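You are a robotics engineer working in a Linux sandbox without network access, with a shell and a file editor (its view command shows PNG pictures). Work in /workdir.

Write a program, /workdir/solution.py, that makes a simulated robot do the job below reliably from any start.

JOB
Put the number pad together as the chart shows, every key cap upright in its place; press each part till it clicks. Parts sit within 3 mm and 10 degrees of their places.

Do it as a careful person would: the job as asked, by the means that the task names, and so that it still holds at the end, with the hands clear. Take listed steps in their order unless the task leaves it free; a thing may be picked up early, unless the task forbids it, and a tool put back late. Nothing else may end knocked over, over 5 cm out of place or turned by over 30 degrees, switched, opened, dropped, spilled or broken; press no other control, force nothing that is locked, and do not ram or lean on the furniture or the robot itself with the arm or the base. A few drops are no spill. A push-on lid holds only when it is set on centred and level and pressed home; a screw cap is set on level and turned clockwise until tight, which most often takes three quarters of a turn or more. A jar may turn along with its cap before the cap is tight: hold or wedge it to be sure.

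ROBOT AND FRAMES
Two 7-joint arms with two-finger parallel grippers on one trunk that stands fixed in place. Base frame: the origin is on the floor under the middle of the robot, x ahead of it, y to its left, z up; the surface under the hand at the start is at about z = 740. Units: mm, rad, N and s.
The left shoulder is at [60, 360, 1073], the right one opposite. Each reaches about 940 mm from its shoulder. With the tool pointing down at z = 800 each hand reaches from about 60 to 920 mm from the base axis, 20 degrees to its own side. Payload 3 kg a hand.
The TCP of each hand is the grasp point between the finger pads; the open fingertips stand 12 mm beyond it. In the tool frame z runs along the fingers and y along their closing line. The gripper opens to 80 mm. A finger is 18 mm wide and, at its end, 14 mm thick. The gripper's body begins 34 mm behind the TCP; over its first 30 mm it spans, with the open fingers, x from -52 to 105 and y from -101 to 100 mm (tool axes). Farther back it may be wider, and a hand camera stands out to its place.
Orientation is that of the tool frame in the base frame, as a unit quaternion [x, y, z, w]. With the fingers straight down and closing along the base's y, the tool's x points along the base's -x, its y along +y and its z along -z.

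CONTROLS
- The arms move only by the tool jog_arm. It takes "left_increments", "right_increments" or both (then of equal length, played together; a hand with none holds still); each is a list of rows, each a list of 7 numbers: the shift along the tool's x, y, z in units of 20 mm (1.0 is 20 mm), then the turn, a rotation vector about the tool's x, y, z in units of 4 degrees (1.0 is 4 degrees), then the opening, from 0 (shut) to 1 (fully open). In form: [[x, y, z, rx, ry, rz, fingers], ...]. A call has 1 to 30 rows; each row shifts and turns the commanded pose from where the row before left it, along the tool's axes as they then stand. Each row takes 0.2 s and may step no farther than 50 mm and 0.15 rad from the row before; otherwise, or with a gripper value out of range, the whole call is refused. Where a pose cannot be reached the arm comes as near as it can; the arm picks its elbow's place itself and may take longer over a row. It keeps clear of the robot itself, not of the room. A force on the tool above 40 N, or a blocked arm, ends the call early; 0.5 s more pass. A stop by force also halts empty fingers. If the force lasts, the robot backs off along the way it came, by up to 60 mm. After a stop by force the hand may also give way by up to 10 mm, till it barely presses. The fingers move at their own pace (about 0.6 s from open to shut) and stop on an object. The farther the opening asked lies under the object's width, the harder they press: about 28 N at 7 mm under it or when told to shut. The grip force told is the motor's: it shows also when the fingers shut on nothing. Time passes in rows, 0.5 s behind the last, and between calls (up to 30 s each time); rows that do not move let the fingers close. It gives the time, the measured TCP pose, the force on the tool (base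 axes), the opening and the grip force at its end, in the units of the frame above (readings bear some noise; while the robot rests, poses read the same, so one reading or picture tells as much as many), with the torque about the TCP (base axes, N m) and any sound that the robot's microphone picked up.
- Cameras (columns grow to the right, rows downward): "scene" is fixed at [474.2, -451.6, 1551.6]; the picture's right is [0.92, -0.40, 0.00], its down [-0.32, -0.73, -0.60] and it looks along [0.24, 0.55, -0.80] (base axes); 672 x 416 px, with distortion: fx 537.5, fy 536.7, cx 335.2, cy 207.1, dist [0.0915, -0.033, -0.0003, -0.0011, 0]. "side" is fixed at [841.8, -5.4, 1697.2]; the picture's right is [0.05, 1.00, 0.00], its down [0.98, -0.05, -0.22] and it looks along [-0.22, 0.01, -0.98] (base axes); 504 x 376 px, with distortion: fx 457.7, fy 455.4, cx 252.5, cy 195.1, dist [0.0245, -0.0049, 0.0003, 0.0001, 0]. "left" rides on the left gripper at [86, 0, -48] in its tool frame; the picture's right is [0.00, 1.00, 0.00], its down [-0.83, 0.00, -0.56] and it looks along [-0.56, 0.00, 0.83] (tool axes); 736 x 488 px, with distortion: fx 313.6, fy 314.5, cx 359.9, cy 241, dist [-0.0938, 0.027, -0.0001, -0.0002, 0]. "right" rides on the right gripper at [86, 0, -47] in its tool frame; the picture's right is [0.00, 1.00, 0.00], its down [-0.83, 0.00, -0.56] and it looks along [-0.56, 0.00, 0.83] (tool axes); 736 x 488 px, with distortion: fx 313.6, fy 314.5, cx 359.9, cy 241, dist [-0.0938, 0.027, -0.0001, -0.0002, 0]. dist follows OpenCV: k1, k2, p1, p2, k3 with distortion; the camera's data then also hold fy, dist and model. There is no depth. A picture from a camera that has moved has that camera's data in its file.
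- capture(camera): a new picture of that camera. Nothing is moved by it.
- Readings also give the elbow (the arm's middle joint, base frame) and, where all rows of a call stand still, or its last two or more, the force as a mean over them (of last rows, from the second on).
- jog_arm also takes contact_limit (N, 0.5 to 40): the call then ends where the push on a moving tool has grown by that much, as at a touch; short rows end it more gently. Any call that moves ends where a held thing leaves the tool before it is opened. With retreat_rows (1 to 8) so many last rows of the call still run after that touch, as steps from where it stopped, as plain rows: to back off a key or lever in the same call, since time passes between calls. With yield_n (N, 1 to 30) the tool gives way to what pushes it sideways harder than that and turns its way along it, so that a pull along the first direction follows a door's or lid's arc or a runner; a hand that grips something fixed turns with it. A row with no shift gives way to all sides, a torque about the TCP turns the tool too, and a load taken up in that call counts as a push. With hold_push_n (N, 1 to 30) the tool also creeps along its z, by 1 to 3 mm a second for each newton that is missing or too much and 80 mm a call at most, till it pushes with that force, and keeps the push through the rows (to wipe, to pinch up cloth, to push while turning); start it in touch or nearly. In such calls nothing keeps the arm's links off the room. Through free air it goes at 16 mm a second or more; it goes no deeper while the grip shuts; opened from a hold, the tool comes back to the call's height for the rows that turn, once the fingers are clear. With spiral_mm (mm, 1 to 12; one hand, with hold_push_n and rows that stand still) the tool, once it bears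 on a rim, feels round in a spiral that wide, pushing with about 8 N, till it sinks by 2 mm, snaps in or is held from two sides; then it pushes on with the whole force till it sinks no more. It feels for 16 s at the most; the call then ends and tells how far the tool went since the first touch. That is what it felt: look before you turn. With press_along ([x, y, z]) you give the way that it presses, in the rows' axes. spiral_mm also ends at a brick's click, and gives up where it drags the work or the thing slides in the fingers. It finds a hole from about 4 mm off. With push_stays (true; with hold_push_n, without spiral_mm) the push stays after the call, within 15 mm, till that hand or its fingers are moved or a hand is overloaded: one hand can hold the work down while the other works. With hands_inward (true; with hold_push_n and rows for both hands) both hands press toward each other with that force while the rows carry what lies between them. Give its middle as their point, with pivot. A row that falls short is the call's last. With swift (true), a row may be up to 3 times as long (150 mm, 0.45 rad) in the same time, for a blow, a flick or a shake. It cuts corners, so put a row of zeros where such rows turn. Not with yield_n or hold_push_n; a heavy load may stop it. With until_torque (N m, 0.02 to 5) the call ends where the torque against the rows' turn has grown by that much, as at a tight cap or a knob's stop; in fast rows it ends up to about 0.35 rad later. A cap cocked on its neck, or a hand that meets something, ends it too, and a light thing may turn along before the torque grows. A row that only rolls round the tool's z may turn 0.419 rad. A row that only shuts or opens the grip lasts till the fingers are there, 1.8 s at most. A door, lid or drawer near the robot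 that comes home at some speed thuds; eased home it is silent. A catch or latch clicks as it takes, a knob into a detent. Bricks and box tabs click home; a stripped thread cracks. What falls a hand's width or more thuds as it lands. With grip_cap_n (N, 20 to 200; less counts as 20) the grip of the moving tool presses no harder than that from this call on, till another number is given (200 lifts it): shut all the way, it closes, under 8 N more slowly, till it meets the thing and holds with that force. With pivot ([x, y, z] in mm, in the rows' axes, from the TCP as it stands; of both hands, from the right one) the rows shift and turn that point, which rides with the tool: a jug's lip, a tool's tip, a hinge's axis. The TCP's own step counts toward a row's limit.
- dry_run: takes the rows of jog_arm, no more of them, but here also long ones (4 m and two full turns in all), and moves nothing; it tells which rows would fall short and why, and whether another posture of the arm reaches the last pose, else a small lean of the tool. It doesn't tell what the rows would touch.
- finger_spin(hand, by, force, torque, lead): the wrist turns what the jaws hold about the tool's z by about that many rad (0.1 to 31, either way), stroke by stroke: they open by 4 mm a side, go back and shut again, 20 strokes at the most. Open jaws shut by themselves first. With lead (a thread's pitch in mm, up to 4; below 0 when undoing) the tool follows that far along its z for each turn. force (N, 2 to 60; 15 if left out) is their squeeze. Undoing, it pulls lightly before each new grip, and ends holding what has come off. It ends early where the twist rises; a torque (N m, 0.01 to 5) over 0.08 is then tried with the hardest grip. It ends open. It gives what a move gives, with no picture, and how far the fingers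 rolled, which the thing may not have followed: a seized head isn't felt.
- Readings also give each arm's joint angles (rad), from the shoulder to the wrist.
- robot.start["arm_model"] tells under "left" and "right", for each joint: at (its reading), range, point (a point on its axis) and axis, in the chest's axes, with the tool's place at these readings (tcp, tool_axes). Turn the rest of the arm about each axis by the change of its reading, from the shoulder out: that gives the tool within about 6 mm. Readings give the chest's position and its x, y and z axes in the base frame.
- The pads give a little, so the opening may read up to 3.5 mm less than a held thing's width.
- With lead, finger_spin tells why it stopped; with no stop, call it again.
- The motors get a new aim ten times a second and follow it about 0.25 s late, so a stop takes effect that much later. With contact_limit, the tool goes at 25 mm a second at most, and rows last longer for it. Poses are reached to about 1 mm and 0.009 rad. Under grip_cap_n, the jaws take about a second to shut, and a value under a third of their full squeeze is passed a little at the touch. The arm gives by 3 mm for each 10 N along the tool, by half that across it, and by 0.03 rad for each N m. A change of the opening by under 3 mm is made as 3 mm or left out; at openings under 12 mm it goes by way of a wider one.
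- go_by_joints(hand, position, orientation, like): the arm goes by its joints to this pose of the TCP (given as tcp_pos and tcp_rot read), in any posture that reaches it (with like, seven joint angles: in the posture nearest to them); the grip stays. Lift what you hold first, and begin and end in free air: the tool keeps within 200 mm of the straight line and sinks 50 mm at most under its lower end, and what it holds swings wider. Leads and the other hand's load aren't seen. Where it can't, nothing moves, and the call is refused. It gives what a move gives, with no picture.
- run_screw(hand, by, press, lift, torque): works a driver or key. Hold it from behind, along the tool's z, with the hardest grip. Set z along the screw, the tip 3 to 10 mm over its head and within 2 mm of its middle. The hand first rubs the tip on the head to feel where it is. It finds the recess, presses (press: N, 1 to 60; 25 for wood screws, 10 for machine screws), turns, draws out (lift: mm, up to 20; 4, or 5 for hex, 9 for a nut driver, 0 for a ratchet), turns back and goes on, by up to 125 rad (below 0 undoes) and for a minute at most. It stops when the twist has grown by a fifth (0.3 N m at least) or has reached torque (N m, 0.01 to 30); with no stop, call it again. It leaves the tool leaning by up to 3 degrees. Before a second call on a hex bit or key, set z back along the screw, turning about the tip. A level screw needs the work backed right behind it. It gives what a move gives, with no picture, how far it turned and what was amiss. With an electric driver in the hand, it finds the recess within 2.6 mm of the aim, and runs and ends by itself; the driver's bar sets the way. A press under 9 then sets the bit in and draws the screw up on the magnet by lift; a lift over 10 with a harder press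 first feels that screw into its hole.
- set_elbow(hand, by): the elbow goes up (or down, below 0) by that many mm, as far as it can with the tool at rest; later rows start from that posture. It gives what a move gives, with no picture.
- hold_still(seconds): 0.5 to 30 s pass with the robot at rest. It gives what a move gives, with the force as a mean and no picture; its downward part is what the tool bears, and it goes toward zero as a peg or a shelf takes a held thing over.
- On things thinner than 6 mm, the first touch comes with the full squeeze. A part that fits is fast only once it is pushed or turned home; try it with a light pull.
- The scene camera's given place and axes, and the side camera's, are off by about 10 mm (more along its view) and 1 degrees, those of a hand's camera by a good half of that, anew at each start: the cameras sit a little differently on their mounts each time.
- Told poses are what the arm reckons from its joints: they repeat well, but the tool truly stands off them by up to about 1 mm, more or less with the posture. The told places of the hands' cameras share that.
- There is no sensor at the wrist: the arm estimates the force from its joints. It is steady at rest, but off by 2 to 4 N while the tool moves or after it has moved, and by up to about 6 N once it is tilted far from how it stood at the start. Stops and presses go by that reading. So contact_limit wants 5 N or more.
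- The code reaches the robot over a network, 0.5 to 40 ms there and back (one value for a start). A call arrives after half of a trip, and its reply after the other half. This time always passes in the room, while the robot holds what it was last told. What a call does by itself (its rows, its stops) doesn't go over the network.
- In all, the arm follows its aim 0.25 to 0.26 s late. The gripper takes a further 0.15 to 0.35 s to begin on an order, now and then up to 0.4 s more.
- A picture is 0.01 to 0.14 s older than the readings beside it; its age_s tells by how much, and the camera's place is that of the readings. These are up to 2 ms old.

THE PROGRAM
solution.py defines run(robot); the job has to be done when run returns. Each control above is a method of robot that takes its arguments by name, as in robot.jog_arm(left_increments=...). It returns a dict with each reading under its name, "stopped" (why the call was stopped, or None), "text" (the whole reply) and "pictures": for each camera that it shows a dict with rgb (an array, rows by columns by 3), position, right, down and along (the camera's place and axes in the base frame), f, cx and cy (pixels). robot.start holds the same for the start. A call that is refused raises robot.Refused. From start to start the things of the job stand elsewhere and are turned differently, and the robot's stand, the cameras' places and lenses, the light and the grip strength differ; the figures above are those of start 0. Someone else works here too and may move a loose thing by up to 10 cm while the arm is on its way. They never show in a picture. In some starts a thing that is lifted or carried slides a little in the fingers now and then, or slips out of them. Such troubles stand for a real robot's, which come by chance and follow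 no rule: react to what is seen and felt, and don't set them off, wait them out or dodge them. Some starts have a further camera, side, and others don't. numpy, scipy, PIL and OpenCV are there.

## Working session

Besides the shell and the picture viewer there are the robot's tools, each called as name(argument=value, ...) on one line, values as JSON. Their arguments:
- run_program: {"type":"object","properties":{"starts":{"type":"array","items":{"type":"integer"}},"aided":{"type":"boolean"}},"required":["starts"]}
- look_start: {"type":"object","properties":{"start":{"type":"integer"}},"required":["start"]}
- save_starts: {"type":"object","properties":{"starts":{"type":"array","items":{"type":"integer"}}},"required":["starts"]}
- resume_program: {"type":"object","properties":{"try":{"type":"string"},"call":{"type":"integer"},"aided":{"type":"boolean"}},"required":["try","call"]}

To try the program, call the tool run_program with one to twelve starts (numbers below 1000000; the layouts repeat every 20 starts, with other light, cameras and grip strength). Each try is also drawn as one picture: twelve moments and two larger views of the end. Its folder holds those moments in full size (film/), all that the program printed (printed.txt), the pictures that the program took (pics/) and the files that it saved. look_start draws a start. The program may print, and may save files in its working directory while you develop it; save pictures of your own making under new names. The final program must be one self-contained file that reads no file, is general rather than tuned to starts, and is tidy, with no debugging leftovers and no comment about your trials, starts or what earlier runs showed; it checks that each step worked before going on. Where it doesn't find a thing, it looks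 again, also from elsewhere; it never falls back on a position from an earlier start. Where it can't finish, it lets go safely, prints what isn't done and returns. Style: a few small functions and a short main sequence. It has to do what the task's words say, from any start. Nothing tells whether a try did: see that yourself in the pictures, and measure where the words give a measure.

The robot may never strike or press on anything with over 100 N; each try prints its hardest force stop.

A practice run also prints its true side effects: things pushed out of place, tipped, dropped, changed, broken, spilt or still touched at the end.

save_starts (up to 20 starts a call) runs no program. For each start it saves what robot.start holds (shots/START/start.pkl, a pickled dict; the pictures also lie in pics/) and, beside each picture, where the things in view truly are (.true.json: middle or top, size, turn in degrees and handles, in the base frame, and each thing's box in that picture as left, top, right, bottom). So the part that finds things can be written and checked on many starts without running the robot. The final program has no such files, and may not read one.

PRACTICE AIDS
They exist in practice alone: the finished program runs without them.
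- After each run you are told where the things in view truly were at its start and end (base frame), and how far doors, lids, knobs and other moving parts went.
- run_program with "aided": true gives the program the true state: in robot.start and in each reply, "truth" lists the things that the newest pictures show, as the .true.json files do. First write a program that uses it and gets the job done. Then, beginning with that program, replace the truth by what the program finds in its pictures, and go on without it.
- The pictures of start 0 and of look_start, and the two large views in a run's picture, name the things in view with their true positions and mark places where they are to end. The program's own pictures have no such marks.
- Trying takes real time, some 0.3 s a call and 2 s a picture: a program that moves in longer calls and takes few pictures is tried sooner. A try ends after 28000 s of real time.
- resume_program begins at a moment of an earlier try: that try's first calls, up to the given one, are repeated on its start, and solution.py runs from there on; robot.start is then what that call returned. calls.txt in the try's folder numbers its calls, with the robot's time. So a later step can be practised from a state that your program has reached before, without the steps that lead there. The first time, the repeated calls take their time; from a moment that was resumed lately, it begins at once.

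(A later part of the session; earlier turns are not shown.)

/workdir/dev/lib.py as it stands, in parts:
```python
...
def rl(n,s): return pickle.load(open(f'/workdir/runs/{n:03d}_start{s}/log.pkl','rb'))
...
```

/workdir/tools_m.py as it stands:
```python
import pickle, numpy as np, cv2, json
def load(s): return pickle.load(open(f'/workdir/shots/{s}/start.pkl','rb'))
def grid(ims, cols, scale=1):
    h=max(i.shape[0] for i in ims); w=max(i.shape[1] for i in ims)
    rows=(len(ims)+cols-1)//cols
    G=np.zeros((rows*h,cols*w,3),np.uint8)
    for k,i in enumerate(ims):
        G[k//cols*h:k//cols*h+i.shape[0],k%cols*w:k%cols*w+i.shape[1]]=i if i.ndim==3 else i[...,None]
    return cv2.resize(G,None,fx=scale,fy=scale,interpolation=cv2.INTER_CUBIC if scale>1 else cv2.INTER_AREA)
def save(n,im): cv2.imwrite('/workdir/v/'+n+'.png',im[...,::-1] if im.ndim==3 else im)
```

```bash
cd /workdir; cat src/c_arm.py src/d_setup.py src/e_bench.py
```

```text
# ---------------------------------------------------------------- the arms

REACH = 712.0           # of the wrist's middle from the shoulder
TABLE_Z = 740.0
GRIP_N = 20


class Trouble(Exception):
    """A step did not work as it should."""


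def hand_rotation(yaw=0.0, pitch=0.0, roll=0.0):
    """Fingers down, the camera toward the robot at yaw 0; pitch leans them away from the camera."""
    return turn("z", yaw) @ turn("y", -pitch) @ turn("x", roll) @ DOWN


def lowest(rotation, opening):
    """How far the fingertips reach below the TCP."""
    half = opening / 2 + FINGER_THICK
    return -carry(frame(rotation=rotation), rectangle(FINGER_WIDTH, 2 * half, TIP))[:, 2].min()


class Arm:
    def __init__(self, robot, side):
        self.robot, self.side = robot, side
        self.sign = 1 if side == "left" else -1
        self.shoulder = np.array([60.0, 360.0 * self.sign, 1073.0])
        self.rest = frame([500, 340 * self.sign, 980], DOWN)
        self.reading = robot.start
        self.aim, self.opening = self.pose, min(self.gap, 80.0)
        self.mount = np.zeros(6)
        self.pad = None             # the pad's pose as this arm's camera and joints tell it
        self.clicks = 0

    @property
    def pose(self):
        return frame(self.reading[self.side + "_tcp_pos"],
                     Rotation.from_quat(self.reading[self.side + "_tcp_rot"]).as_matrix())

    @property
    def gap(self):
        return self.reading[self.side + "_finger_gap"]

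    @property
    def push(self):
        return self.reading[self.side + "_force"][2]

    @property
    def parked(self):
        return np.linalg.norm(self.pose[:3, 3] - self.rest[:3, 3]) < 10

    def split(self, pose):
        """A hand's rotation as its yaw, counted within the wrist's range, and the lean that is left."""
        rotation = pose[:3, :3] @ DOWN
        yaw = self.sign * ((self.sign * yaw_of(rotation) + 235) % 360 - 235)
        return np.array([yaw, *Rotation.from_matrix(turn("z", -yaw) @ rotation).as_rotvec(degrees=True)])

    def reaches(self, pose):
        axis = pose[:3, 2]
        wrist = pose[:3, 3] - 207 * axis - self.shoulder
        across = np.linalg.norm(wrist - (wrist @ axis) * axis)
        twist = self.sign * (self.split(pose)[0] - np.degrees(np.arctan2(wrist[1], wrist[0])))
        return np.hypot(wrist @ axis, across - 88) <= REACH and -185 < twist < 105

    def rows(self, start, goal, step):
        first, last = self.split(start), self.split(goal)
        shift = goal[:3, 3] - start[:3, 3]
        count = int(np.ceil(max(1, np.linalg.norm(shift) / step, np.linalg.norm(last - first) / 7)))
        rows, before = [], start
        for share in np.arange(1, count + 1) / count:
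            yaw, *lean = first + share * (last - first)
            after = frame(start[:3, 3] + share * shift,
                          turn("z", yaw) @ Rotation.from_rotvec(lean, degrees=True).as_matrix() @ DOWN)
            change = np.linalg.inv(before) @ after
            rows.append([*change[:3, 3] / 20, *Rotation.from_matrix(change[:3, :3]).as_rotvec(degrees=True) / 4])
            before = after
        return rows

    def move(self, goal=None, opening=None, step=35.0, rest=0, free=True, **options):
        """Moves straight to the goal; gives the reason of a stop, or None.

        In free air the way is reckoned from the measured pose, which takes up the arm's lag; in
        touch it is reckoned from the pose last asked for."""
        self.opening = self.opening if opening is None else opening
        rows = [] if goal is None else self.rows(self.pose if free else self.aim, goal, step)
        rows = [[float(value) for value in (*row, self.opening / 80)] for row in rows + [[0] * 6] * rest]
        self.aim = self.aim if goal is None else goal
        for first in range(0, len(rows), 30):
            self.reading = self.robot.jog_arm(**{self.side + "_increments": rows[first:first + 30]},
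                                              grip_cap_n=GRIP_N, **options)
            self.clicks += any("snap" in line or "click" in line
                               for line in self.reading["text"].splitlines() if line.startswith("heard"))
            note(self, goal)  # dev
            if self.reading["stopped"]:
                self.aim = self.pose
                return self.reading["stopped"]
        return None

    def go(self, goal, opening=None, step=35.0, rest=0):
        """Moves through free air and checks the arrival."""
        for _ in range(2):
            self.move(goal, opening, step, rest)
            if np.linalg.norm(self.pose[:3, 3] - goal[:3, 3]) < 4:
                return
        raise Trouble(f"the {self.side} hand did not get to {np.round(goal[:3, 3])}")

    def travel(self, goal, clear_z, opening=None, rest=0):
        """Goes to the goal with the fingertips above clear_z on the way."""
        opening = self.opening if opening is None else opening
        least = clear_z + max(lowest(pose[:3, :3], max(opening, self.gap)) for pose in (self.pose, goal))
        if self.pose[2, 3] < least - 3:
            self.move(shifted(self.aim, (least - self.aim[2, 3]) * UP), free=False)
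        if goal[2, 3] < least - 3:
            self.go(shifted(goal, (least - goal[2, 3]) * UP), opening)
        self.go(goal, opening, rest=rest)

    def look(self):
        """A picture from the hand's camera, taken once the arm has come to rest."""
        self.move(rest=2)
        picture = self.robot.capture(camera=self.side)["pictures"][self.side]
        view = View(picture, self.mount, self.pose, self.gap)
        keep(self, picture, view)  # dev
        return view

    def viewpoint(self, target, distance, yaw=0.0, pitch=0.0):
        """A pose from which the camera sees the target clear of the fingers, leaning as the reach needs."""
        for extra, roll in sorted(product(range(0, 41, 4), range(-24, 25, 4)), key=lambda lean: np.hypot(*lean)):
            rotation = hand_rotation(yaw, pitch + extra, roll)
            pose = frame(target - rotation @ (CAMERA_AT + distance * np.array([-0.42, 0, 0.907])), rotation)
            if self.reaches(pose):
                return pose
        raise Trouble(f"the {self.side} camera cannot get over {np.round(target)}")

    def park(self):
        if not self.parked:
            self.travel(self.rest, TABLE_Z + 70)


# ---------------------------------------------------------------- getting to know the workplace

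def over_pad(arm):
    """The height above which the fingertips clear everything on the pad."""
    return (TABLE_Z + 25 if arm.pad is None else arm.pad[2, 3]) + 46


def look_at(arm, target, distance, yaw=0.0, pitch=0.0, opening=80):
    goal = arm.viewpoint(np.asarray(target, float), distance, yaw, pitch)
    rise = over_pad(arm) + lowest(goal[:3, :3], opening) - goal[2, 3]
    arm.travel(shifted(goal, max(rise, 0) * UP), over_pad(arm), opening, rest=1)
    return arm.look()


def find_pad(arm, guesses):
    """Looks at each guess, then around them, till the pad's stems show."""
    z = TABLE_Z + 10 + STEM_Z
    around = [np.mean(guesses, axis=0) + [dx, dy, 0] for dx, dy in product((0, -120, 120), (0, 180, -180))]
    for guess in [*guesses, *around]:
        try:
            view = look_at(arm, [*guess[:2], z], 190)
        except Trouble:
            continue
        stems = match_stems(view, z)
        if stems:
            return view, *stems
    raise Trouble("the pad was not found")


def feel_mat(arm, views):
    """The mat's height, felt with the shut fingers on a bare spot beside the pad."""
    greens = [green_mask(view).astype(np.uint8) for view in views]
    patch = np.array([(x, y, 0) for x, y in product(range(-14, 15, 4), range(-18, 19, 4))])
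    spots = [carry(arm.pad, [x, y, 0]) for x, y in sorted(product(range(-100, 100, 5), range(-150, 151, 5)),
                                                          key=lambda xy: np.hypot(*xy))]
    bare = [spot for spot in spots if arm.reaches(frame(spot + 40 * UP, DOWN)) and np.any(
        [sample(green, view.project(spot + patch), cv2.INTER_NEAREST, cv2.BORDER_CONSTANT)
         for view, green in zip(views, greens)], axis=0).all()]
    for spot in bare[:40:10]:
        arm.travel(frame(spot + (TIP + 14) * UP, DOWN), over_pad(arm), opening=0)
        arm.move(frame(spot + (TIP - 8) * UP, DOWN), step=2, contact_limit=7)
        z, touched = arm.pose[2, 3] - TIP, arm.reading["stopped"]
        arm.move(shifted(arm.aim, 20 * UP), free=False)
        if touched and abs(z - spot[2]) < 6:
            return z
    raise Trouble("the mat could not be felt")


def calibrate(arm, guesses):
    """Learns where the hand's camera truly sits and where the pad is, from several views of the stems."""
    sightings = [find_pad(arm, guesses)]
    z = TABLE_Z + 10 + STEM_Z
    arm.pad = rough_pad(*sightings[0], z)
    for yaw, pitch, distance in ((0, 0, 145), (35, 0, 160), (0, 28, 175), (-45, 0, 155), (-90, 0, 150),
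                                 (-90, 25, 175)):
        view = look_at(arm, carry(arm.pad, [0, 0, STEM_Z]), distance, arm.sign * yaw, pitch)
        stems = match_stems(view, z)
        if stems:
            sightings.append((view, *stems))
    if len(sightings) < 5:
        raise Trouble(f"the {arm.side} camera saw the stems too seldom")
    arm.mount, arm.pad, misfit = fit_mount(sightings, arm.pad)
    say("free fit", arm.side, arm.mount[:3], np.degrees(arm.mount[3:]), arm.pad[:3, 3], misfit)  # dev
    for view, _, _ in sightings:
        view.pose = nudged(view.told, arm.mount)
    mat_z = feel_mat(arm, [view for view, _, _ in sightings[::3]])
    arm.mount, arm.pad, misfit = fit_mount(sightings, arm.pad, mat_z)
    say("felt fit", arm.side, arm.mount[:3], np.degrees(arm.mount[3:]), arm.pad[:3, 3], yaw_of(arm.pad), misfit)  # dev
    if misfit > 1.5:
        raise Trouble(f"the {arm.side} camera's views of the stems do not agree")


def find_chart(arm):
    """Looks along the far side of the pad for the chart and reads it; None if this arm does not see it."""
    for side, ahead, height in product((120, 0, 240), (90, 40), (200, 240)):
        goal = frame(carry(arm.pad, [ahead, side * arm.sign, height]), hand_rotation(yaw_of(arm.pad), 28))
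        if arm.reaches(goal):
            arm.travel(goal, over_pad(arm), 80, rest=1)
            chart = read_chart(arm.look())
            if chart:
                return chart
    return None


class Bench:
    """What is known of the work: the chart, the loose parts and the places that are filled."""

    def __init__(self, robot):
        self.arms = Arm(robot, "right"), Arm(robot, "left")
        self.prints = self.chart = None
        self.loose, self.filled = [], []

    def make_way_for(self, arm):
        for other in self.arms:
            if other is not arm:
                other.park()

    def update(self, arm, view):
        """Takes in the parts that a view shows, and forgets those in whose place it shows bare mat."""
        green = green_mask(view).astype(np.uint8)
        self.loose = [part for part in self.loose if not sample(
            green, view.project([carry(part.pose, part.solid.middle)]), cv2.INTER_NEAREST, cv2.BORDER_CONSTANT)[0]]
        for seen in find_parts(view, arm.pad, self.prints):
            known = [part for part in self.loose if apart(part.pose, seen.pose) < 12]
            if not any(part.solid is seen.solid and part.sharpness > 1.3 * seen.sharpness
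                       and apart(part.pose, seen.pose) < 4 for part in known):
                self.loose = [part for part in self.loose if part not in known] + [seen]

    def survey(self, arm, yaw=0.0):
        """Looks over the arm's half of the mat."""
        self.make_way_for(arm)
        TAG[0] = "survey"  # dev
        for x in (-55, 0, 60, 120):
            self.update(arm, look_at(arm, carry(arm.pad, [x, 165 * arm.sign, 5]), 140, arm.sign * yaw))

    def assignment(self):
        """For each open place whose part is known: that part, and its pose turned the way it belongs."""
        places = [place for place in PLACES if place not in self.filled]
        misfits, poses = np.ones((len(places), len(self.loose))), {}
        for (i, place), (j, part) in product(enumerate(places), enumerate(self.loose)):
            if place.seat in (part.readings or ()):
                misfits[i, j], poses[i, j] = part.readings[place.seat]
            elif place.solid is part.solid and not place.seat:
                turned = part.solid is COVER and part.pose[0, 0] < 0
                misfits[i, j], poses[i, j] = 0, part.pose @ level((0, 0, 0), 180 * turned)
        return {places[i]: (self.loose[j], poses[i, j])
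                for i, j in zip(*linear_sum_assignment(np.minimum(misfits, 0.25))) if misfits[i, j] < 0.25}

    def all_known(self):
        return len(self.assignment()) + len(self.filled) == len(PLACES)

    def search(self):
        """Looks the mat over, from other sides too, till every part that is still needed is known."""
        for yaw in (0, -50, 40):
            for arm in sorted(self.arms, key=lambda arm: arm.parked):
                if not self.all_known():
                    self.survey(arm, yaw)

    def seated_caps(self, pad):
        return [(pad @ place.pose, place.solid.size - (1.5, 1.5, 0)) for place in self.filled if place.seat]

    def obstacles(self, pad, but=None):
        return [self.chart, (pad @ level((PAD_MIDDLE_X, 0, 0)), PAD_SIZE),
                *((part.pose, part.solid.size) for part in self.loose if part is not but)]
```

```bash
cd /workdir; cat src/f_handling.py src/y_dev.py src/z_run.py; cat dev/lib.py; cat dev/tr.sh
```

```text
# ---------------------------------------------------------------- handling a part

TIP_LIFT = 0.9          # of the fingertips over the mat when they take a part
HOVER_Z = 66.0          # of a held part over the mat when the hand looks at its place
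BODY = np.array([*product((-38, 0, 38), np.linspace(-101, 101, 9), [-34]),
                 *product((-52, 60, 82, 105), (-28, 0, 28), [-34])])


@dataclass
class Grip:
    arm: Arm
    hand: np.ndarray    # the hand's pose in the part's frame
    width: float
    opening: float


def finger_points(width, opening):
    across = np.linspace(width / 2 + 1.5, opening / 2 + FINGER_THICK, 5)
    return np.array(list(product(np.linspace(-9, 9, 5), [*across, *-across], [TIP, TIP - 6])))


def grips_for(arm, solid):
    """All ways to hold a part as deep as the mat allows, with a price on lean and on holding it off centre."""
    for yaw, pitch, roll in product((0, 90, 180, 270), range(0, 13, 2), range(-10, 11)):
        length, width = solid.size[:2] if yaw % 180 == 0 else solid.size[1::-1]
        if width > 40:
            continue
        rotation = hand_rotation(yaw, pitch, roll)
        opening = width + (6 if solid in CAPS.values() else 8)
        height = TIP_LIFT + lowest(rotation, opening)
        for slide in (slide for slide in (0, 1.5, -1.5, 9.5, -9.5, 18, -18) if abs(slide) < 0.3 * length):
            middle = turn("z", yaw) @ [slide, 0, solid.middle[2]]
            position = middle + rotation[:, 2] * (height - middle[2]) / rotation[2, 2]
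            price = pitch + 0.4 * abs(slide) + (0.5 * abs(roll) if solid is CELL else 2 * abs(roll) + 0.5 * roll ** 2)
            yield price, Grip(arm, frame(position, rotation), width, opening)


def plan_grip(bench, place, part, pose):
    """The best grip that suits both the spot where the part lies and its place on the pad."""
    best, lowest_price = None, np.inf
    for arm in bench.arms:
        home = arm.pad @ place.pose
        around, caps = bench.obstacles(arm.pad, part), bench.seated_caps(arm.pad)
        for price, grip in grips_for(arm, place.solid):
            start, end = pose @ grip.hand, home @ grip.hand
            price += 20 * (arm.sign * (pose[1, 3] - arm.pad[1, 3]) < 0)
            price += sum(abs(arm.sign * arm.split(hand)[0] + 45) for hand in (start, end)) / 30
            if price > lowest_price or not (arm.reaches(start) and arm.reaches(end)):
                continue
            fingers = finger_points(grip.width, grip.opening)
            beside, above = room(carry(start, fingers), around), room(carry(start, BODY), around)
            if beside < 0.5 or above < -3:
                continue
            price += 3 * max(0, 4 - beside) + 4 * max(0, 7 - above)
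            spare = room(carry(shifted(end, 2 * UP), fingers), caps)
            price += 100 if spare < 1 else 2 * max(0, 3.3 - spare)
            if price < lowest_price:
                best, lowest_price = grip, price
    if best is None:
        raise Trouble("no grip suits it")
    say("plan", nm(place), best.arm.side, "price", round(lowest_price, 1), "hand", best.hand[:3, 3], best.arm.split(pose @ best.hand), best.arm.split(place.pose @ best.hand), "body", round(room(carry(pose @ best.hand, BODY), bench.obstacles(best.arm.pad, part)), 1))  # dev
    return best


def approach(bench, place):
    """Brings a hand over the place's part and looks at it closely: the grip, the part and its pose."""
    for _ in range(5):
        bench.search()
        if place not in bench.assignment():
            break
        part, pose = bench.assignment()[place]
        grip = plan_grip(bench, place, part, pose)
        arm = grip.arm
        bench.make_way_for(arm)
        arm.travel(shifted(pose @ grip.hand, (over_pad(arm) - arm.pad[2, 3]) * UP), over_pad(arm), grip.opening, 1)
        TAG[0] = "over " + nm(place)  # dev
        view = arm.look()
        bench.update(arm, view)
        part, seen = bench.assignment().get(place, (None, None))
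        if part and apart(seen, pose) < 5 and seen[:3, 0] @ pose[:3, 0] > 0.99:
            seen, share = fit_on_mat(view, place.solid, level((*seen[:2, 3], arm.pad[2, 3]), yaw_of(seen)), (4, 2, 2))
            say("seen", brief(seen), round(share, 2), part.readings[place.seat][0] if place.seat else "")  # dev
            if share > 0.6:
                return grip, part, seen
            bench.loose.remove(part)
    raise Trouble("it was not found")


def fit_held(view, solid, pose):
    """The pose of a part between the fingers, which hold it level and square."""
    return fit_edges(view, view.rgb, solid, pose, (0, 1), (4, 2, 2))


def holds(grip):
    return -3.5 < grip.arm.gap - grip.width < 1


def grasp(grip, solid, pose):
    """Takes the part; gives its pose in the hand."""
    arm, goal = grip.arm, pose @ grip.hand
    arm.go(shifted(goal, 17 * UP), rest=1)
    arm.move(shifted(goal, 4 * UP), step=4, contact_limit=10)
    if not arm.reading["stopped"]:
        arm.move(goal, step=2, contact_limit=10)
    if arm.pose[2, 3] > goal[2, 3] + 1.5:
        raise Trouble("the fingers met something on the way down")
    arm.move(opening=0, rest=5)
    TAG[0] = "grip"  # dev
    view = arm.look()
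    if not holds(grip):
        raise Trouble("the fingers did not close on it")
    centred = np.linalg.inv(arm.pose) @ pose
    centred[1, 3] = np.linalg.inv(grip.hand)[1, 3]
    expected = level((*(arm.pose @ centred)[:2, 3], pose[2, 3]), yaw_of(arm.pose @ np.linalg.inv(grip.hand)))
    seen, share = fit_held(view, solid, expected)
    say("grip", brief(np.linalg.inv(expected) @ seen), round(share, 2), "gap", arm.gap)  # dev
    LOG[-1].update(expected=expected, seen=seen, place=CUR[0])  # dev
    if share < 0.25 or apart(seen, expected) > 2.5:
        raise Trouble("it does not stand square in the fingers")
    return np.linalg.inv(arm.pose) @ seen


def check_hold(grip, solid, in_hand):
    """Makes sure that the part still sits in the fingers as it was taken; gives the picture."""
    arm = grip.arm
    view = arm.look()
    seen, share = fit_held(view, solid, arm.pose @ in_hand)
    say(TAG[0], brief(np.linalg.inv(arm.pose @ in_hand) @ seen), round(share, 2), "gap", arm.gap)  # dev
    LOG[-1].update(expected=arm.pose @ in_hand, seen=seen, place=CUR[0])  # dev
    if not holds(grip):
        raise Trouble("it slipped out of the fingers")
    if apart(seen, arm.pose @ in_hand) > 0.9 or share < 0.25:
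        raise Trouble("it slid in the fingers")
    return view


def let_go(arm):
    """Opens the fingers a little and lifts them clear."""
    arm.move(opening=min(arm.gap + 5.5, 80), rest=4)
    arm.move(shifted(arm.aim, max(over_pad(arm) + TIP - arm.aim[2, 3], 0) * UP), step=12, free=False)


def put_back(grip, pose):
    """Sets the part, if it is still held, down where it was taken, and frees the hand."""
    arm, goal = grip.arm, pose @ grip.hand
    if holds(grip) and arm.pose[2, 3] > goal[2, 3] + 3:
        arm.travel(shifted(goal, 17 * UP), over_pad(arm))
        arm.move(goal, step=2, contact_limit=6)
    let_go(arm)


def set_in(bench, grip, place, in_hand):
    """Carries the held part over its place and lets it go there, as low as the fingers can get."""
    arm, hand = grip.arm, np.linalg.inv(in_hand)
    home = arm.pad @ place.pose
    arm.travel(shifted(home, (HOVER_Z - place.pose[2, 3]) * UP) @ hand, over_pad(arm), rest=1)
    TAG[0] = "hover"  # dev
    view = check_hold(grip, place.solid, in_hand)
    bare = [seat for seat in SEATS if seat not in [done.seat for done in bench.filled]]
    pad = track_pad(view, arm.pad, home[:3, 3], bare,
                    [*bench.seated_caps(arm.pad), (arm.pose @ in_hand, place.solid.size + 2)])
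    say("pad shift", None if pad is None else (pad - arm.pad)[:2, 3])  # dev
    pad = arm.pad if pad is None else pad
    home = pad @ place.pose
    home = shifted(home, OFFSET.get(nm(place), np.zeros(3)))  # dev
    fingers = carry(shifted(home, 2 * UP) @ hand, finger_points(grip.width, grip.width + 4))
    first_touch = 12 if not place.seat else 10 if room(fingers, bench.seated_caps(pad)) < 0.5 else 2
    arm.go(shifted(home, (first_touch + 12) * UP) @ hand, step=10, rest=1)
    for height in np.linspace(first_touch + 5, first_touch + 1.5, 5):
        arm.move(shifted(home, height * UP) @ hand, step=3, rest=3)
        if height < first_touch + 4.5 and apart(arm.pose @ in_hand, home) < 0.3:
            break
    TAG[0] = "low"  # dev
    try:  # dev
        check_hold(grip, place.solid, in_hand)  # dev
    except Trouble as trouble:  # dev
        event("low check", trouble)  # dev
    arm.move(shifted(arm.aim, (home[2, 3] - 4 - (arm.aim @ in_hand)[2, 3]) * UP), step=1, free=False, contact_limit=5)
    say("down", brief(np.linalg.inv(home) @ arm.pose @ in_hand))  # dev
    let_go(arm)
    return pad


def press(arm, point):
    """Presses down at the point with a corner of the shut fingertips, harder and harder till it clicks."""
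    yaw = arm.split(arm.pose)[0]
    rotation = max((hand_rotation(yaw, pitch, roll) for pitch, roll in product((8, -8), repeat=2)),
                   key=lambda rotation: rotation[:2, 2] @ (point - arm.shoulder)[:2])
    corners = rectangle(FINGER_WIDTH, 2 * FINGER_THICK, TIP) @ rotation.T
    goal = frame(point - corners[np.argmin(corners[:, 2])], rotation)
    clicks = arm.clicks
    arm.travel(shifted(goal, 18 * UP), point[2] + 16, opening=0, rest=3)
    arm.go(shifted(goal, 9 * UP), step=6, rest=2)
    for force in (9, 18, 30):
        arm.move(shifted(goal, -22 * UP), step=1.5, contact_limit=force)
        say("press", force, arm.pose[:3, 3] - goal[:3, 3], arm.clicks - clicks)  # dev
        if arm.clicks > clicks:
            break
    if arm.clicks == clicks:
        arm.move(rest=2, hold_push_n=20, spiral_mm=2.5, press_along=[float(v) for v in -rotation[2]])
        event("spiral", arm.pose[:3, 3] - goal[:3, 3], arm.clicks - clicks)  # dev
        say(arm.reading["text"])  # dev
    arm.move(shifted(arm.aim, (over_pad(arm) + TIP + 4 - arm.aim[2, 3]) * UP), step=15, free=False)
    return arm.clicks > clicks


def fit(bench, place):
    """One go at bringing the place's part home."""
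    grip, part, pose = approach(bench, place)
    arm = grip.arm
    try:
        in_hand = grasp(grip, place.solid, pose)
        clicks = arm.clicks
        pad = set_in(bench, grip, place, in_hand)
    except Trouble:
        put_back(grip, pose)
        raise
    bench.loose.remove(part)
    home = pad @ place.pose
    arm.go(shifted(home, (HOVER_Z - place.pose[2, 3]) * UP) @ np.linalg.inv(in_hand), rest=1)  # dev
    TAG[0] = "landed"  # dev
    view = arm.look()  # dev
    seen, share = fit_held(view, place.solid, home)  # dev
    say("landed", brief(np.linalg.inv(home) @ seen), round(share, 2), "clicks", arm.clicks - clicks)  # dev
    LOG[-1].update(expected=home, seen=seen, place=CUR[0])  # dev
    if arm.clicks == clicks and not press(arm, carry(home, place.solid.size * UP - [2.5 * (place.solid is CELL), 0, 0])):
        raise Trouble("it did not click")
    bench.filled.append(place)


# ---------------------------------------------------------------- development only
import pickle
LOG = []
np.set_printoptions(suppress=True, precision=2, linewidth=200)
TAG = ['']
CUR = ['']
TRACE = []
def say(*a): TRACE.append(' '.join(str(x) for x in a))
def event(*a):
    say('EVENT', CUR[0], *a); print(CUR[0], '#%d' % (len(LOG) - 1), *a)
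def note(arm, goal):
    r = arm.reading
    extra = [l for l in r['text'].split('\n') if l.startswith('heard')]
    err = '' if goal is None else np.round(arm.pose[:3, 3] - goal[:3, 3], 1)
    say('   .', arm.side[0], r[arm.side + '_tcp_pos'], np.round(arm.split(arm.pose)[:3]), 'err', err, 'F', r[arm.side + '_force'], 'gap', arm.gap,
          r[arm.side + '_finger_force'], 't', r['time_s'], (r['stopped'] or '')[:160], *extra)
def keep(arm, picture, view):
    small = {k: v for k, v in picture.items() if k != 'rgb'}
    LOG.append(dict(side=arm.side, picture=small, png=cv2.imencode('.png', picture['rgb'])[1], tool=view.tool, gap=arm.gap,
                    mount=arm.mount.copy(), pad=None if arm.pad is None else arm.pad.copy(), t=arm.reading['time_s'], tag=TAG[0]))
    say('   # picture', len(LOG) - 1, TAG[0])
def dump():
    pickle.dump(LOG, open('log.pkl', 'wb')); open('trace.txt', 'w').write('\n'.join(TRACE))
NAMES=dict(zip([(0,0),(0,1),(0,2),(0,3),(1,0),(1,1),(1,2),(1.5,3),(2,0),(2,1),(2,2),(3,0),(3,1),(3,2),(3.5,3),(4,0.5),(4,2)],'Num / * - 7 8 9 + 4 5 6 1 2 3 Ent 0 .'.split()))
def nm(place): return NAMES.get(place.seat, place.name[4:])
def brief(pose): return np.round([*pose[:3, 3], yaw_of(pose), np.degrees(np.arccos(min(1, pose[2, 2])))], 2)
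OFFSET = {}


# ---------------------------------------------------------------- the job

def get_ready(bench, robot):
    """Sets up both cameras, reads the chart and finds the parts."""
    guesses = pad_guesses([View(picture) for picture in robot.start["pictures"].values()], TABLE_Z + 20)
    for arm in bench.arms:
        bench.make_way_for(arm)
        TAG[0] = "cal"  # dev
        calibrate(arm, guesses)
        guesses = [arm.pad[:3, 3], *guesses]
        if bench.prints is None:
            TAG[0] = "chart"  # dev
            bench.prints, bench.chart = find_chart(arm) or (None, None)
        if bench.prints is not None:
            bench.survey(arm)
    if bench.prints is None:
        raise Trouble("the chart was not found")
    say("chart", bench.chart[0][:3, 2:].T)  # dev


def run(robot):
    bench = Bench(robot)
    try:
        get_ready(bench, robot)
        for place in PLACES:
            CUR[0] = nm(place)
            for _ in range(4):
                try:
                    fit(bench, place)
                    say("OK", nm(place), bench.arms[0].reading["time_s"], bench.arms[1].reading["time_s"])
                    break
                except Trouble as trouble:
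                    event("TROUBLE", trouble)
                    if "click" in str(trouble) or "not found" in str(trouble):
                        bench.filled.append(place)
                        break
            else:
                bench.filled.append(place)
        TAG[0] = "final"
        for arm in bench.arms:
            bench.make_way_for(arm)
            for x in (-10, 30):
                look_at(arm, carry(arm.pad, [x, 0, 31]), 140, 0, 10)
        for arm in bench.arms:
            arm.park()
        print("end", bench.arms[1].reading["time_s"])
    finally:
        dump()
import sys, glob, pickle, time
sys.path.insert(0,'/workdir')
from tools_m import load, grid, save
for _f in sorted(glob.glob('/workdir/src/[a-y]_*.py')): exec(compile(open(_f).read(),_f,'exec'))
def show(view,items=(),k=1,gamma=0.8,tint=True):
    im=(255*(view.rgb/255)**gamma).astype(np.uint8)
    if tint: im[view.clear==0]=im[view.clear==0]//2+np.uint8([0,0,100])
    im=cv2.resize(im,None,fx=k,fy=k,interpolation=cv2.INTER_CUBIC)
    for solid,pose in items:
        pts,_=solid.edge_points(carry(np.linalg.inv(pose),view.pose[:3,3]),True)
        for u in view.project(carry(pose,pts)):
            x,y=np.round((u+.5)*k-.5).astype(int)
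            if 0<=x<im.shape[1] and 0<=y<im.shape[0]: cv2.circle(im,(int(x),int(y)),k//3,(255,0,255),-1)
    return im
def crop(view,point,items=(),k=3,r=60,**kw):
    im=show(view,items,k,**kw); u,v=((view.project(point)+.5)*k).astype(int); R=r*k
    im=np.pad(im,((R,R),(R,R),(0,0))); u=np.clip(u,0,im.shape[1]-2*R); v=np.clip(v,0,im.shape[0]-2*R)
    return im[v:v+2*R,u:u+2*R].copy()
def label(im,t): return cv2.putText(np.ascontiguousarray(im),str(t),(4,16),0,0.55,(255,255,0),2)
def rl(n,s): return pickle.load(open(f'/workdir/runs/{n:03d}_start{s}/log.pkl','rb'))
def view_of(e,mount=None):
    p=dict(e['picture']); p['rgb']=cv2.imdecode(e['png'],1); return View(p,e['mount'] if mount is None else mount,e['tool'],e['gap'])
def up(im,k): return cv2.resize(im,None,fx=k,fy=k,interpolation=cv2.INTER_CUBIC)
TRUE={'9':(673,110),'Num':(672,168),'*':(674,222),'7':(728,113),'5':(730,169),'4':(729,227),'0':(790,111),'+':(789,165),'-':(787,226),'Ent':(673,-101),'.':(672,-157),'1':(673,-216),'8':(733,-100),'3':(731,-157),'6':(729,-216),'/':(789,-157),'2':(790,-215)}
def true_name(p):
    n=min(TRUE,key=lambda k:np.hypot(*(np.array(TRUE[k])-p[:2,3]))); return n if np.hypot(*(np.array(TRUE[n])-p[:2,3]))<9 else '?'
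def recal(L,side):
    S=[]
    for e in L:
        if e['tag']=='cal' and e['side']==side and len(S)<7:
            v=view_of(e); m=match_stems(v,773)
            if m: S.append((v,*m))
    z=[e['pad'] for e in L if e['side']==side and e['tag']=='survey'][0][2,3]
    return fit_mount(S,level((730,5,750)),z)[:2]
def stem_shift(v,pp):
    sp=red_spots(v); out=[]
    for seat in SEATS:
        st=carry(pp,stem_point(seat))
        if not len(sp): break
        ms=v.on_plane(sp,st[2])-st; m=ms[np.argmin(np.linalg.norm(ms,axis=1))]
        if np.linalg.norm(m)<4: out.append(m[:2])
    return np.median(out,axis=0) if out else np.zeros(2)*np.nan
#!/bin/bash
# usage: tr.sh run start 'name' [lines]
grep -A${4:-40} -F "plan $3 " /workdir/runs/$(printf %03d $1)_start$2/trace.txt | sed 's/the force on the tool changed.*/FORCE/; s/; the commanded pose is now the measured one//; s/stopped in row/row/; s/(\(left\|right\) hand)://; s/  */ /g' | grep -v '# picture' | cut -c1-170
```

```bash
cd /workdir; ls runs/017_start*/ ; ls runs/019_start1 runs/019_start1/pics; for s in 1 3 4 5 6 7; do echo == $s; cat runs/017_start$s/printed.txt; done; cat tools_m.py
```

```text
runs/017_start1/:
calls.txt
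film
film.png
log.pkl
pics
printed.txt
solution.py
trace.txt

runs/017_start3/:
calls.txt
film
film.png
log.pkl
pics
printed.txt
solution.py
trace.txt

runs/017_start4/:
calls.txt
film
film.png
log.pkl
pics
printed.txt
solution.py
trace.txt

runs/017_start5/:
calls.txt
film
film.png
log.pkl
pics
printed.txt
solution.py
trace.txt

runs/017_start6/:
calls.txt
film
film.png
log.pkl
pics
printed.txt
solution.py
trace.txt

runs/017_start7/:
calls.txt
film
film.png
log.pkl
pics
printed.txt
solution.py
trace.txt
runs/019_start1:
calls.txt
film
film.png
pics
printed.txt
solution.py

runs/019_start1/pics:
179_scene.json
179_scene.png
197_scene.json
197_scene.png
207_scene.json
207_scene.png
225_scene.json
225_scene.png
== 1
- #32 TROUBLE the right hand did not get to [ 500. -340.  980.]
- #32 TROUBLE the right hand did not get to [ 500. -340.  980.]
- #32 TROUBLE the right hand did not get to [ 500. -340.  980.]
- #32 TROUBLE the right hand did not get to [ 500. -340.  980.]
Num #32 TROUBLE the right hand did not get to [ 500. -340.  980.]
Num #32 TROUBLE the right hand did not get to [ 500. -340.  980.]
Num #32 TROUBLE the right hand did not get to [ 500. -340.  980.]
Num #32 TROUBLE the right hand did not get to [ 500. -340.  980.]
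* #32 TROUBLE the right hand did not get to [ 500. -340.  980.]
* #32 TROUBLE the right hand did not get to [ 500. -340.  980.]
* #32 TROUBLE the right hand did not get to [ 500. -340.  980.]
* #32 TROUBLE the right hand did not get to [ 500. -340.  980.]
/ #32 TROUBLE the right hand did not get to [ 790. -157.  810.]
/ #32 TROUBLE the right hand did not get to [ 790. -157.  810.]
/ #32 TROUBLE the right hand did not get to [ 790. -157.  810.]
/ #32 TROUBLE the right hand did not get to [ 790. -157.  810.]
9 #32 TROUBLE the right hand did not get to [ 500. -340.  980.]
9 #32 TROUBLE the right hand did not get to [ 500. -340.  980.]
9 #32 TROUBLE the right hand did not get to [ 500. -340.  980.]
9 #32 TROUBLE the right hand did not get to [ 500. -340.  980.]
7 #32 TROUBLE the right hand did not get to [ 500. -340.  980.]
7 #32 TROUBLE the right hand did not get to [ 500. -340.  980.]
7 #32 TROUBLE the right hand did not get to [ 500. -340.  980.]
7 #32 TROUBLE the right hand did not get to [ 500. -340.  980.]
4 #32 TROUBLE the right hand did not get to [ 500. -340.  980.]
4 #32 TROUBLE the right hand did not get to [ 500. -340.  980.]
4 #32 TROUBLE the right hand did not get to [ 500. -340.  980.]
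4 #32 TROUBLE the right hand did not get to [ 500. -340.  980.]
0 #32 TROUBLE the right hand did not get to [ 500. -340.  980.]
0 #32 TROUBLE the right hand did not get to [ 500. -340.  980.]
0 #32 TROUBLE the right hand did not get to [ 500. -340.  980.]
0 #32 TROUBLE the right hand did not get to [ 500. -340.  980.]
. #32 TROUBLE the right hand did not get to [ 671. -157.  810.]
. #32 TROUBLE the right hand did not get to [ 671. -157.  810.]
. #32 TROUBLE the right hand did not get to [ 671. -157.  810.]
. #32 TROUBLE the right hand did not get to [ 671. -157.  810.]
1 #32 TROUBLE the right hand did not get to [ 674. -215.  810.]
1 #32 TROUBLE the right hand did not get to [ 674. -215.  810.]
1 #32 TROUBLE the right hand did not get to [ 674. -215.  810.]
1 #32 TROUBLE the right hand did not get to [ 674. -215.  810.]
3 #32 TROUBLE the right hand did not get to [ 732. -157.  810.]
3 #32 TROUBLE the right hand did not get to [ 732. -157.  810.]
3 #32 TROUBLE the right hand did not get to [ 732. -157.  810.]
3 #32 TROUBLE the right hand did not get to [ 732. -157.  810.]
Ent #32 TROUBLE the right hand did not get to [ 674. -102.  810.]
Ent #32 TROUBLE the right hand did not get to [ 674. -102.  810.]
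Ent #32 TROUBLE the right hand did not get to [ 674. -102.  810.]
Ent #32 TROUBLE the right hand did not get to [ 674. -102.  810.]
5 #32 TROUBLE the right hand did not get to [ 500. -340.  980.]
5 #32 TROUBLE the right hand did not get to [ 500. -340.  980.]
5 #32 TROUBLE the right hand did not get to [ 500. -340.  980.]
5 #32 TROUBLE the right hand did not get to [ 500. -340.  980.]
+ #32 TROUBLE the right hand did not get to [ 500. -340.  980.]
+ #32 TROUBLE the right hand did not get to [ 500. -340.  980.]
+ #32 TROUBLE the right hand did not get to [ 500. -340.  980.]
+ #32 TROUBLE the right hand did not get to [ 500. -340.  980.]
8 #32 TROUBLE the right hand did not get to [ 733. -100.  810.]
8 #32 TROUBLE the right hand did not get to [ 733. -100.  810.]
8 #32 TROUBLE the right hand did not get to [ 733. -100.  810.]
8 #32 TROUBLE the right hand did not get to [ 733. -100.  810.]
6 #32 TROUBLE the right hand did not get to [ 729. -216.  810.]
6 #32 TROUBLE the right hand did not get to [ 729. -216.  810.]
6 #32 TROUBLE the right hand did not get to [ 729. -216.  810.]
6 #32 TROUBLE the right hand did not get to [ 729. -216.  810.]
2 #32 TROUBLE the right hand did not get to [ 791. -214.  810.]
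2 #32 TROUBLE the right hand did not get to [ 791. -214.  810.]
2 #32 TROUBLE the right hand did not get to [ 791. -214.  810.]
2 #32 TROUBLE the right hand did not get to [ 791. -214.  810.]
Traceback (most recent call last):
  File "solution.py", line 1155, in run
    look_at(arm, carry(arm.pad, [x, 0, 31]), 140, 0, 10)
    ~~~~~~~^^^^^^^^^^^^^^^^^^^^^^^^^^^^^^^^^^^^^^^^^^^^^
  File "solution.py", line 718, in look_at
    arm.travel(shifted(goal, max(rise, 0) * UP), over_pad(arm), opening, rest=1)
    ~~~~~~~~~~^^^^^^^^^^^^^^^^^^^^^^^^^^^^^^^^^^^^^^^^^^^^^^^^^^^^^^^^^^^^^^^^^^
  File "solution.py", line 684, in travel
    self.go(goal, opening, rest=rest)
    ~~~~~~~^^^^^^^^^^^^^^^^^^^^^^^^^^
  File "solution.py", line 674, in go
    raise Trouble(f"the {self.side} hand did not get to {np.round(goal[:3, 3])}")
<run_path>.Trouble: the right hand did not get to [733.   5. 865.]
== 3
cell #23 TROUBLE no grip suits it
cell #23 TROUBLE no grip suits it
cell #23 TROUBLE no grip suits it
cell #23 TROUBLE no grip suits it
/ #67 low check it slid in the fingers
1 #97 low check it slid in the fingers
end 948.4
== 4
cell #25 TROUBLE it slipped out of the fingers
cell #50 TROUBLE it was not found
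cell cover #55 spiral [1.1  2.12 1.8 ] 0
cell cover #55 TROUBLE it did not click
- #59 low check it slipped out of the fingers
/ #74 low check it slipped out of the fingers
0 #115 TROUBLE it was not found
+ #141 TROUBLE the fingers met something on the way down
+ #142 TROUBLE the fingers met something on the way down
+ #143 TROUBLE the fingers met something on the way down
+ #144 TROUBLE the fingers met something on the way down
6 #152 TROUBLE it slipped out of the fingers
6 #177 TROUBLE it was not found
end 1078.0
== 5
4 #65 TROUBLE it slipped out of the fingers
4 #90 TROUBLE it was not found
2 #138 TROUBLE it slipped out of the fingers
2 #141 TROUBLE it slipped out of the fingers
end 970.9
== 6
cell #25 TROUBLE it slipped out of the fingers
cell #50 TROUBLE it was not found
cell cover #50 TROUBLE the right hand did not get to [ 847. -135.  814.]
cell cover #55 spiral [ 0.62 -0.84  0.2 ] 0
cell cover #55 TROUBLE it did not click
3 #109 low check it slid in the fingers
3 #110 spiral [ 0.92  4.47 -0.05] 0
3 #110 TROUBLE it did not click
5 #120 spiral [ 8.96  4.63 -4.35] 0
5 #120 TROUBLE it did not click
+ #125 spiral [ -4.61  -7.78 -17.05] 0
+ #125 TROUBLE it did not click
8 #129 low check it slid in the fingers
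8 #130 spiral [ 6.16  1.17 -3.45] 0
8 #130 TROUBLE it did not click
6 #135 spiral [-6.52 -0.33 -1.95] 1
2 #138 TROUBLE it slipped out of the fingers
2 #163 TROUBLE it was not found
end 1129.1
== 7
cell cover #32 spiral [ 4.19 -0.21  0.6 ] 0
cell cover #32 TROUBLE it did not click
end 877.6
import pickle, numpy as np, cv2, json
def load(s): return pickle.load(open(f'/workdir/shots/{s}/start.pkl','rb'))
def grid(ims, cols, scale=1):
    h=max(i.shape[0] for i in ims); w=max(i.shape[1] for i in ims)
    rows=(len(ims)+cols-1)//cols
    G=np.zeros((rows*h,cols*w,3),np.uint8)
    for k,i in enumerate(ims):
        G[k//cols*h:k//cols*h+i.shape[0],k%cols*w:k%cols*w+i.shape[1]]=i if i.ndim==3 else i[...,None]
    return cv2.resize(G,None,fx=scale,fy=scale,interpolation=cv2.INTER_CUBIC if scale>1 else cv2.INTER_AREA)
def save(n,im): cv2.imwrite('/workdir/v/'+n+'.png',im[...,::-1] if im.ndim==3 else im)
```

View /workdir/start0/pics/000_scene.png

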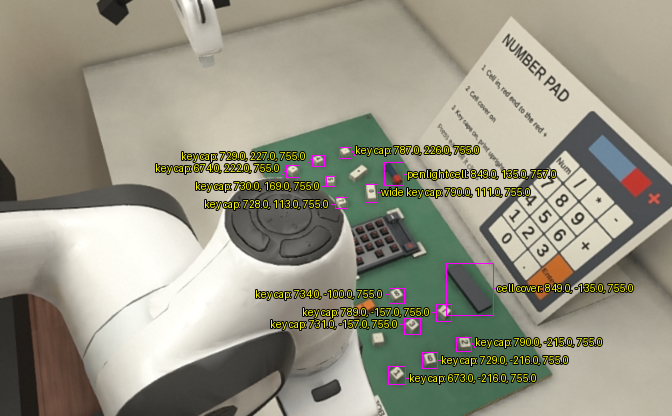

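```bash
cd /workdir/dev; cat > t18.py <<'E'
from lib import *
for s in (4,5,6):
    L=rl(17,s)
    print(s,[(i,e['tag']) for i,e in enumerate(L) if e['tag'] in('survey','final')][:200:1].__repr__()[:1500])
E
python t18.py; cd ..; grep -n "left the tool" runs/*/trace.txt | cut -c1-220
```

```text
4 [(8, 'survey'), (9, 'survey'), (10, 'survey'), (11, 'survey'), (19, 'survey'), (20, 'survey'), (21, 'survey'), (22, 'survey'), (27, 'survey'), (28, 'survey'), (29, 'survey'), (30, 'survey'), (31, 'survey'), (32, 'survey'), (33, 'survey'), (34, 'survey'), (35, 'survey'), (36, 'survey'), (37, 'survey'), (38, 'survey'), (39, 'survey'), (40, 'survey'), (41, 'survey'), (42, 'survey'), (43, 'survey'), (44, 'survey'), (45, 'survey'), (46, 'survey'), (47, 'survey'), (48, 'survey'), (49, 'survey'), (50, 'survey'), (92, 'survey'), (93, 'survey'), (94, 'survey'), (95, 'survey'), (96, 'survey'), (97, 'survey'), (98, 'survey'), (99, 'survey'), (100, 'survey'), (101, 'survey'), (102, 'survey'), (103, 'survey'), (104, 'survey'), (105, 'survey'), (106, 'survey'), (107, 'survey'), (108, 'survey'), (109, 'survey'), (110, 'survey'), (111, 'survey'), (112, 'survey'), (113, 'survey'), (114, 'survey'), (115, 'survey'), (154, 'survey'), (155, 'survey'), (156, 'survey'), (157, 'survey'), (158, 'survey'), (159, 'survey'), (160, 'survey'), (161, 'survey'), (162, 'survey'), (163, 'survey'), (164, 'survey'), (165, 'survey'), (166, 'survey'), (167, 'survey'), (168, 'survey'), (169, 'survey'), (170, 'survey'), (171, 'survey'), (172, 'survey'), (173, 'survey'), (174, 'survey'), (175, 'survey'), (176, 'survey'), (177, 'survey'), (183, 'final'), (184, 'final'), (185, 'final'), (186, 'final')]
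5 [(8, 'survey'), (9, 'survey'), (10, 'survey'), (11, 'survey'), (19, 'survey'), (20, 'survey'), (21, 'survey'), (22, 'survey'), (67, 'survey'), (68, 'survey'), (69, 'survey'), (70, 'survey'), (71, 'survey'), (72, 'survey'), (73, 'survey'), (74, 'survey'), (75, 'survey'), (76, 'survey'), (77, 'survey'), (78, 'survey'), (79, 'survey'), (80, 'survey'), (81, 'survey'), (82, 'survey'), (83, 'survey'), (84, 'survey'), (85, 'survey'), (86, 'survey'), (87, 'survey'), (88, 'survey'), (89, 'survey'), (90, 'survey'), (147, 'final'), (148, 'final'), (149, 'final'), (150, 'final')]
6 [(8, 'survey'), (9, 'survey'), (10, 'survey'), (11, 'survey'), (19, 'survey'), (20, 'survey'), (21, 'survey'), (22, 'survey'), (27, 'survey'), (28, 'survey'), (29, 'survey'), (30, 'survey'), (31, 'survey'), (32, 'survey'), (33, 'survey'), (34, 'survey'), (35, 'survey'), (36, 'survey'), (37, 'survey'), (38, 'survey'), (39, 'survey'), (40, 'survey'), (41, 'survey'), (42, 'survey'), (43, 'survey'), (44, 'survey'), (45, 'survey'), (46, 'survey'), (47, 'survey'), (48, 'survey'), (49, 'survey'), (50, 'survey'), (140, 'survey'), (141, 'survey'), (142, 'survey'), (143, 'survey'), (144, 'survey'), (145, 'survey'), (146, 'survey'), (147, 'survey'), (148, 'survey'), (149, 'survey'), (150, 'survey'), (151, 'survey'), (152, 'survey'), (153, 'survey'), (154, 'survey'), (155, 'survey'), (156, 'survey'), (157, 'survey'), (158, 'survey'), (159, 'survey'), (160, 'survey'), (161, 'survey'), (162, 'survey'), (163, 'survey'), (164, 'final'), (165, 'final'), (166, 'final'), (167, 'final')]
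runs/017_start4/trace.txt:101:   . l [847.2, 135.3, 810.7] [-90.   9.  -0.] err [-0.2  0.5 -0.4] F [-2.2, 2.6, 1.9] gap 7.9 0.1 t 106.5 stopped in row 2 (left hand): the held thing left the tool; the commanded pose is no
runs/017_start4/trace.txt:286:   . l [768.1, -22.1, 793.7] [ 0. -0. -4.] err [1.2 1.2 1.7] F [-2.0, 1.7, 0.2] gap 0.0 15.5 t 294.8 stopped in row 4 (left hand): the held thing left the tool; the commanded pose is now the
runs/017_start4/trace.txt:982:   . r [728.4, -213.7, 808.2] [79.  0.  0.] err [  -1.9 -209.   -21.7] F [-0.6, -1.2, -1.8] gap 0.0 8.9 t 927.1 stopped in row 1 (right hand): the held thing left the tool; the commanded pos
runs/017_start5/trace.txt:458:   . l [727.6, 34.7, 827.8] [-0. -0.  0.] err [-1.4  0.9 -1.1] F [1.1, 1.4, -1.0] gap 0.0 0.0 t 428.8 stopped in row 7 (left hand): the held thing left the tool; the commanded pose is now th
runs/017_start5/trace.txt:955:   . r [791.0, -214.2, 808.6] [72. -0.  0.] err [0.4 0.1 0.2] F [1.0, 0.5, 0.7] gap 10.6 0.1 t 888.3 stopped in row 2 (right hand): the held thing left the tool; the commanded pose is now th
runs/017_start5/trace.txt:975:   . r [790.0, -214.1, 809.4] [72.  0.  0.] err [-0.1  0.2  0.8] F [-0.1, -1.0, -0.4] gap 9.5 0.0 t 906.0 stopped in row 2 (right hand): the held thing left the tool; the commanded pose is n
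runs/017_start6/trace.txt:102:   . l [796.2, 5.8, 833.9] [-89.   9.   0.] err [ 1.1 -0.8  0.6] F [-0.6, -0.1, -2.1] gap 0.2 0.0 t 107.2 stopped in row 6 (left hand): the held thing left the tool; the commanded pose is no
runs/017_start6/trace.txt:1139:   . r [724.7, -23.6, 826.9] [87. -0. -0.] err [ 13.6 -38.3  -3.2] F [1.4, 0.9, 2.0] gap 1.8 0.0 t 1025.3 stopped in row 6 (right hand): the held thing left the tool; the commanded pose is 
```

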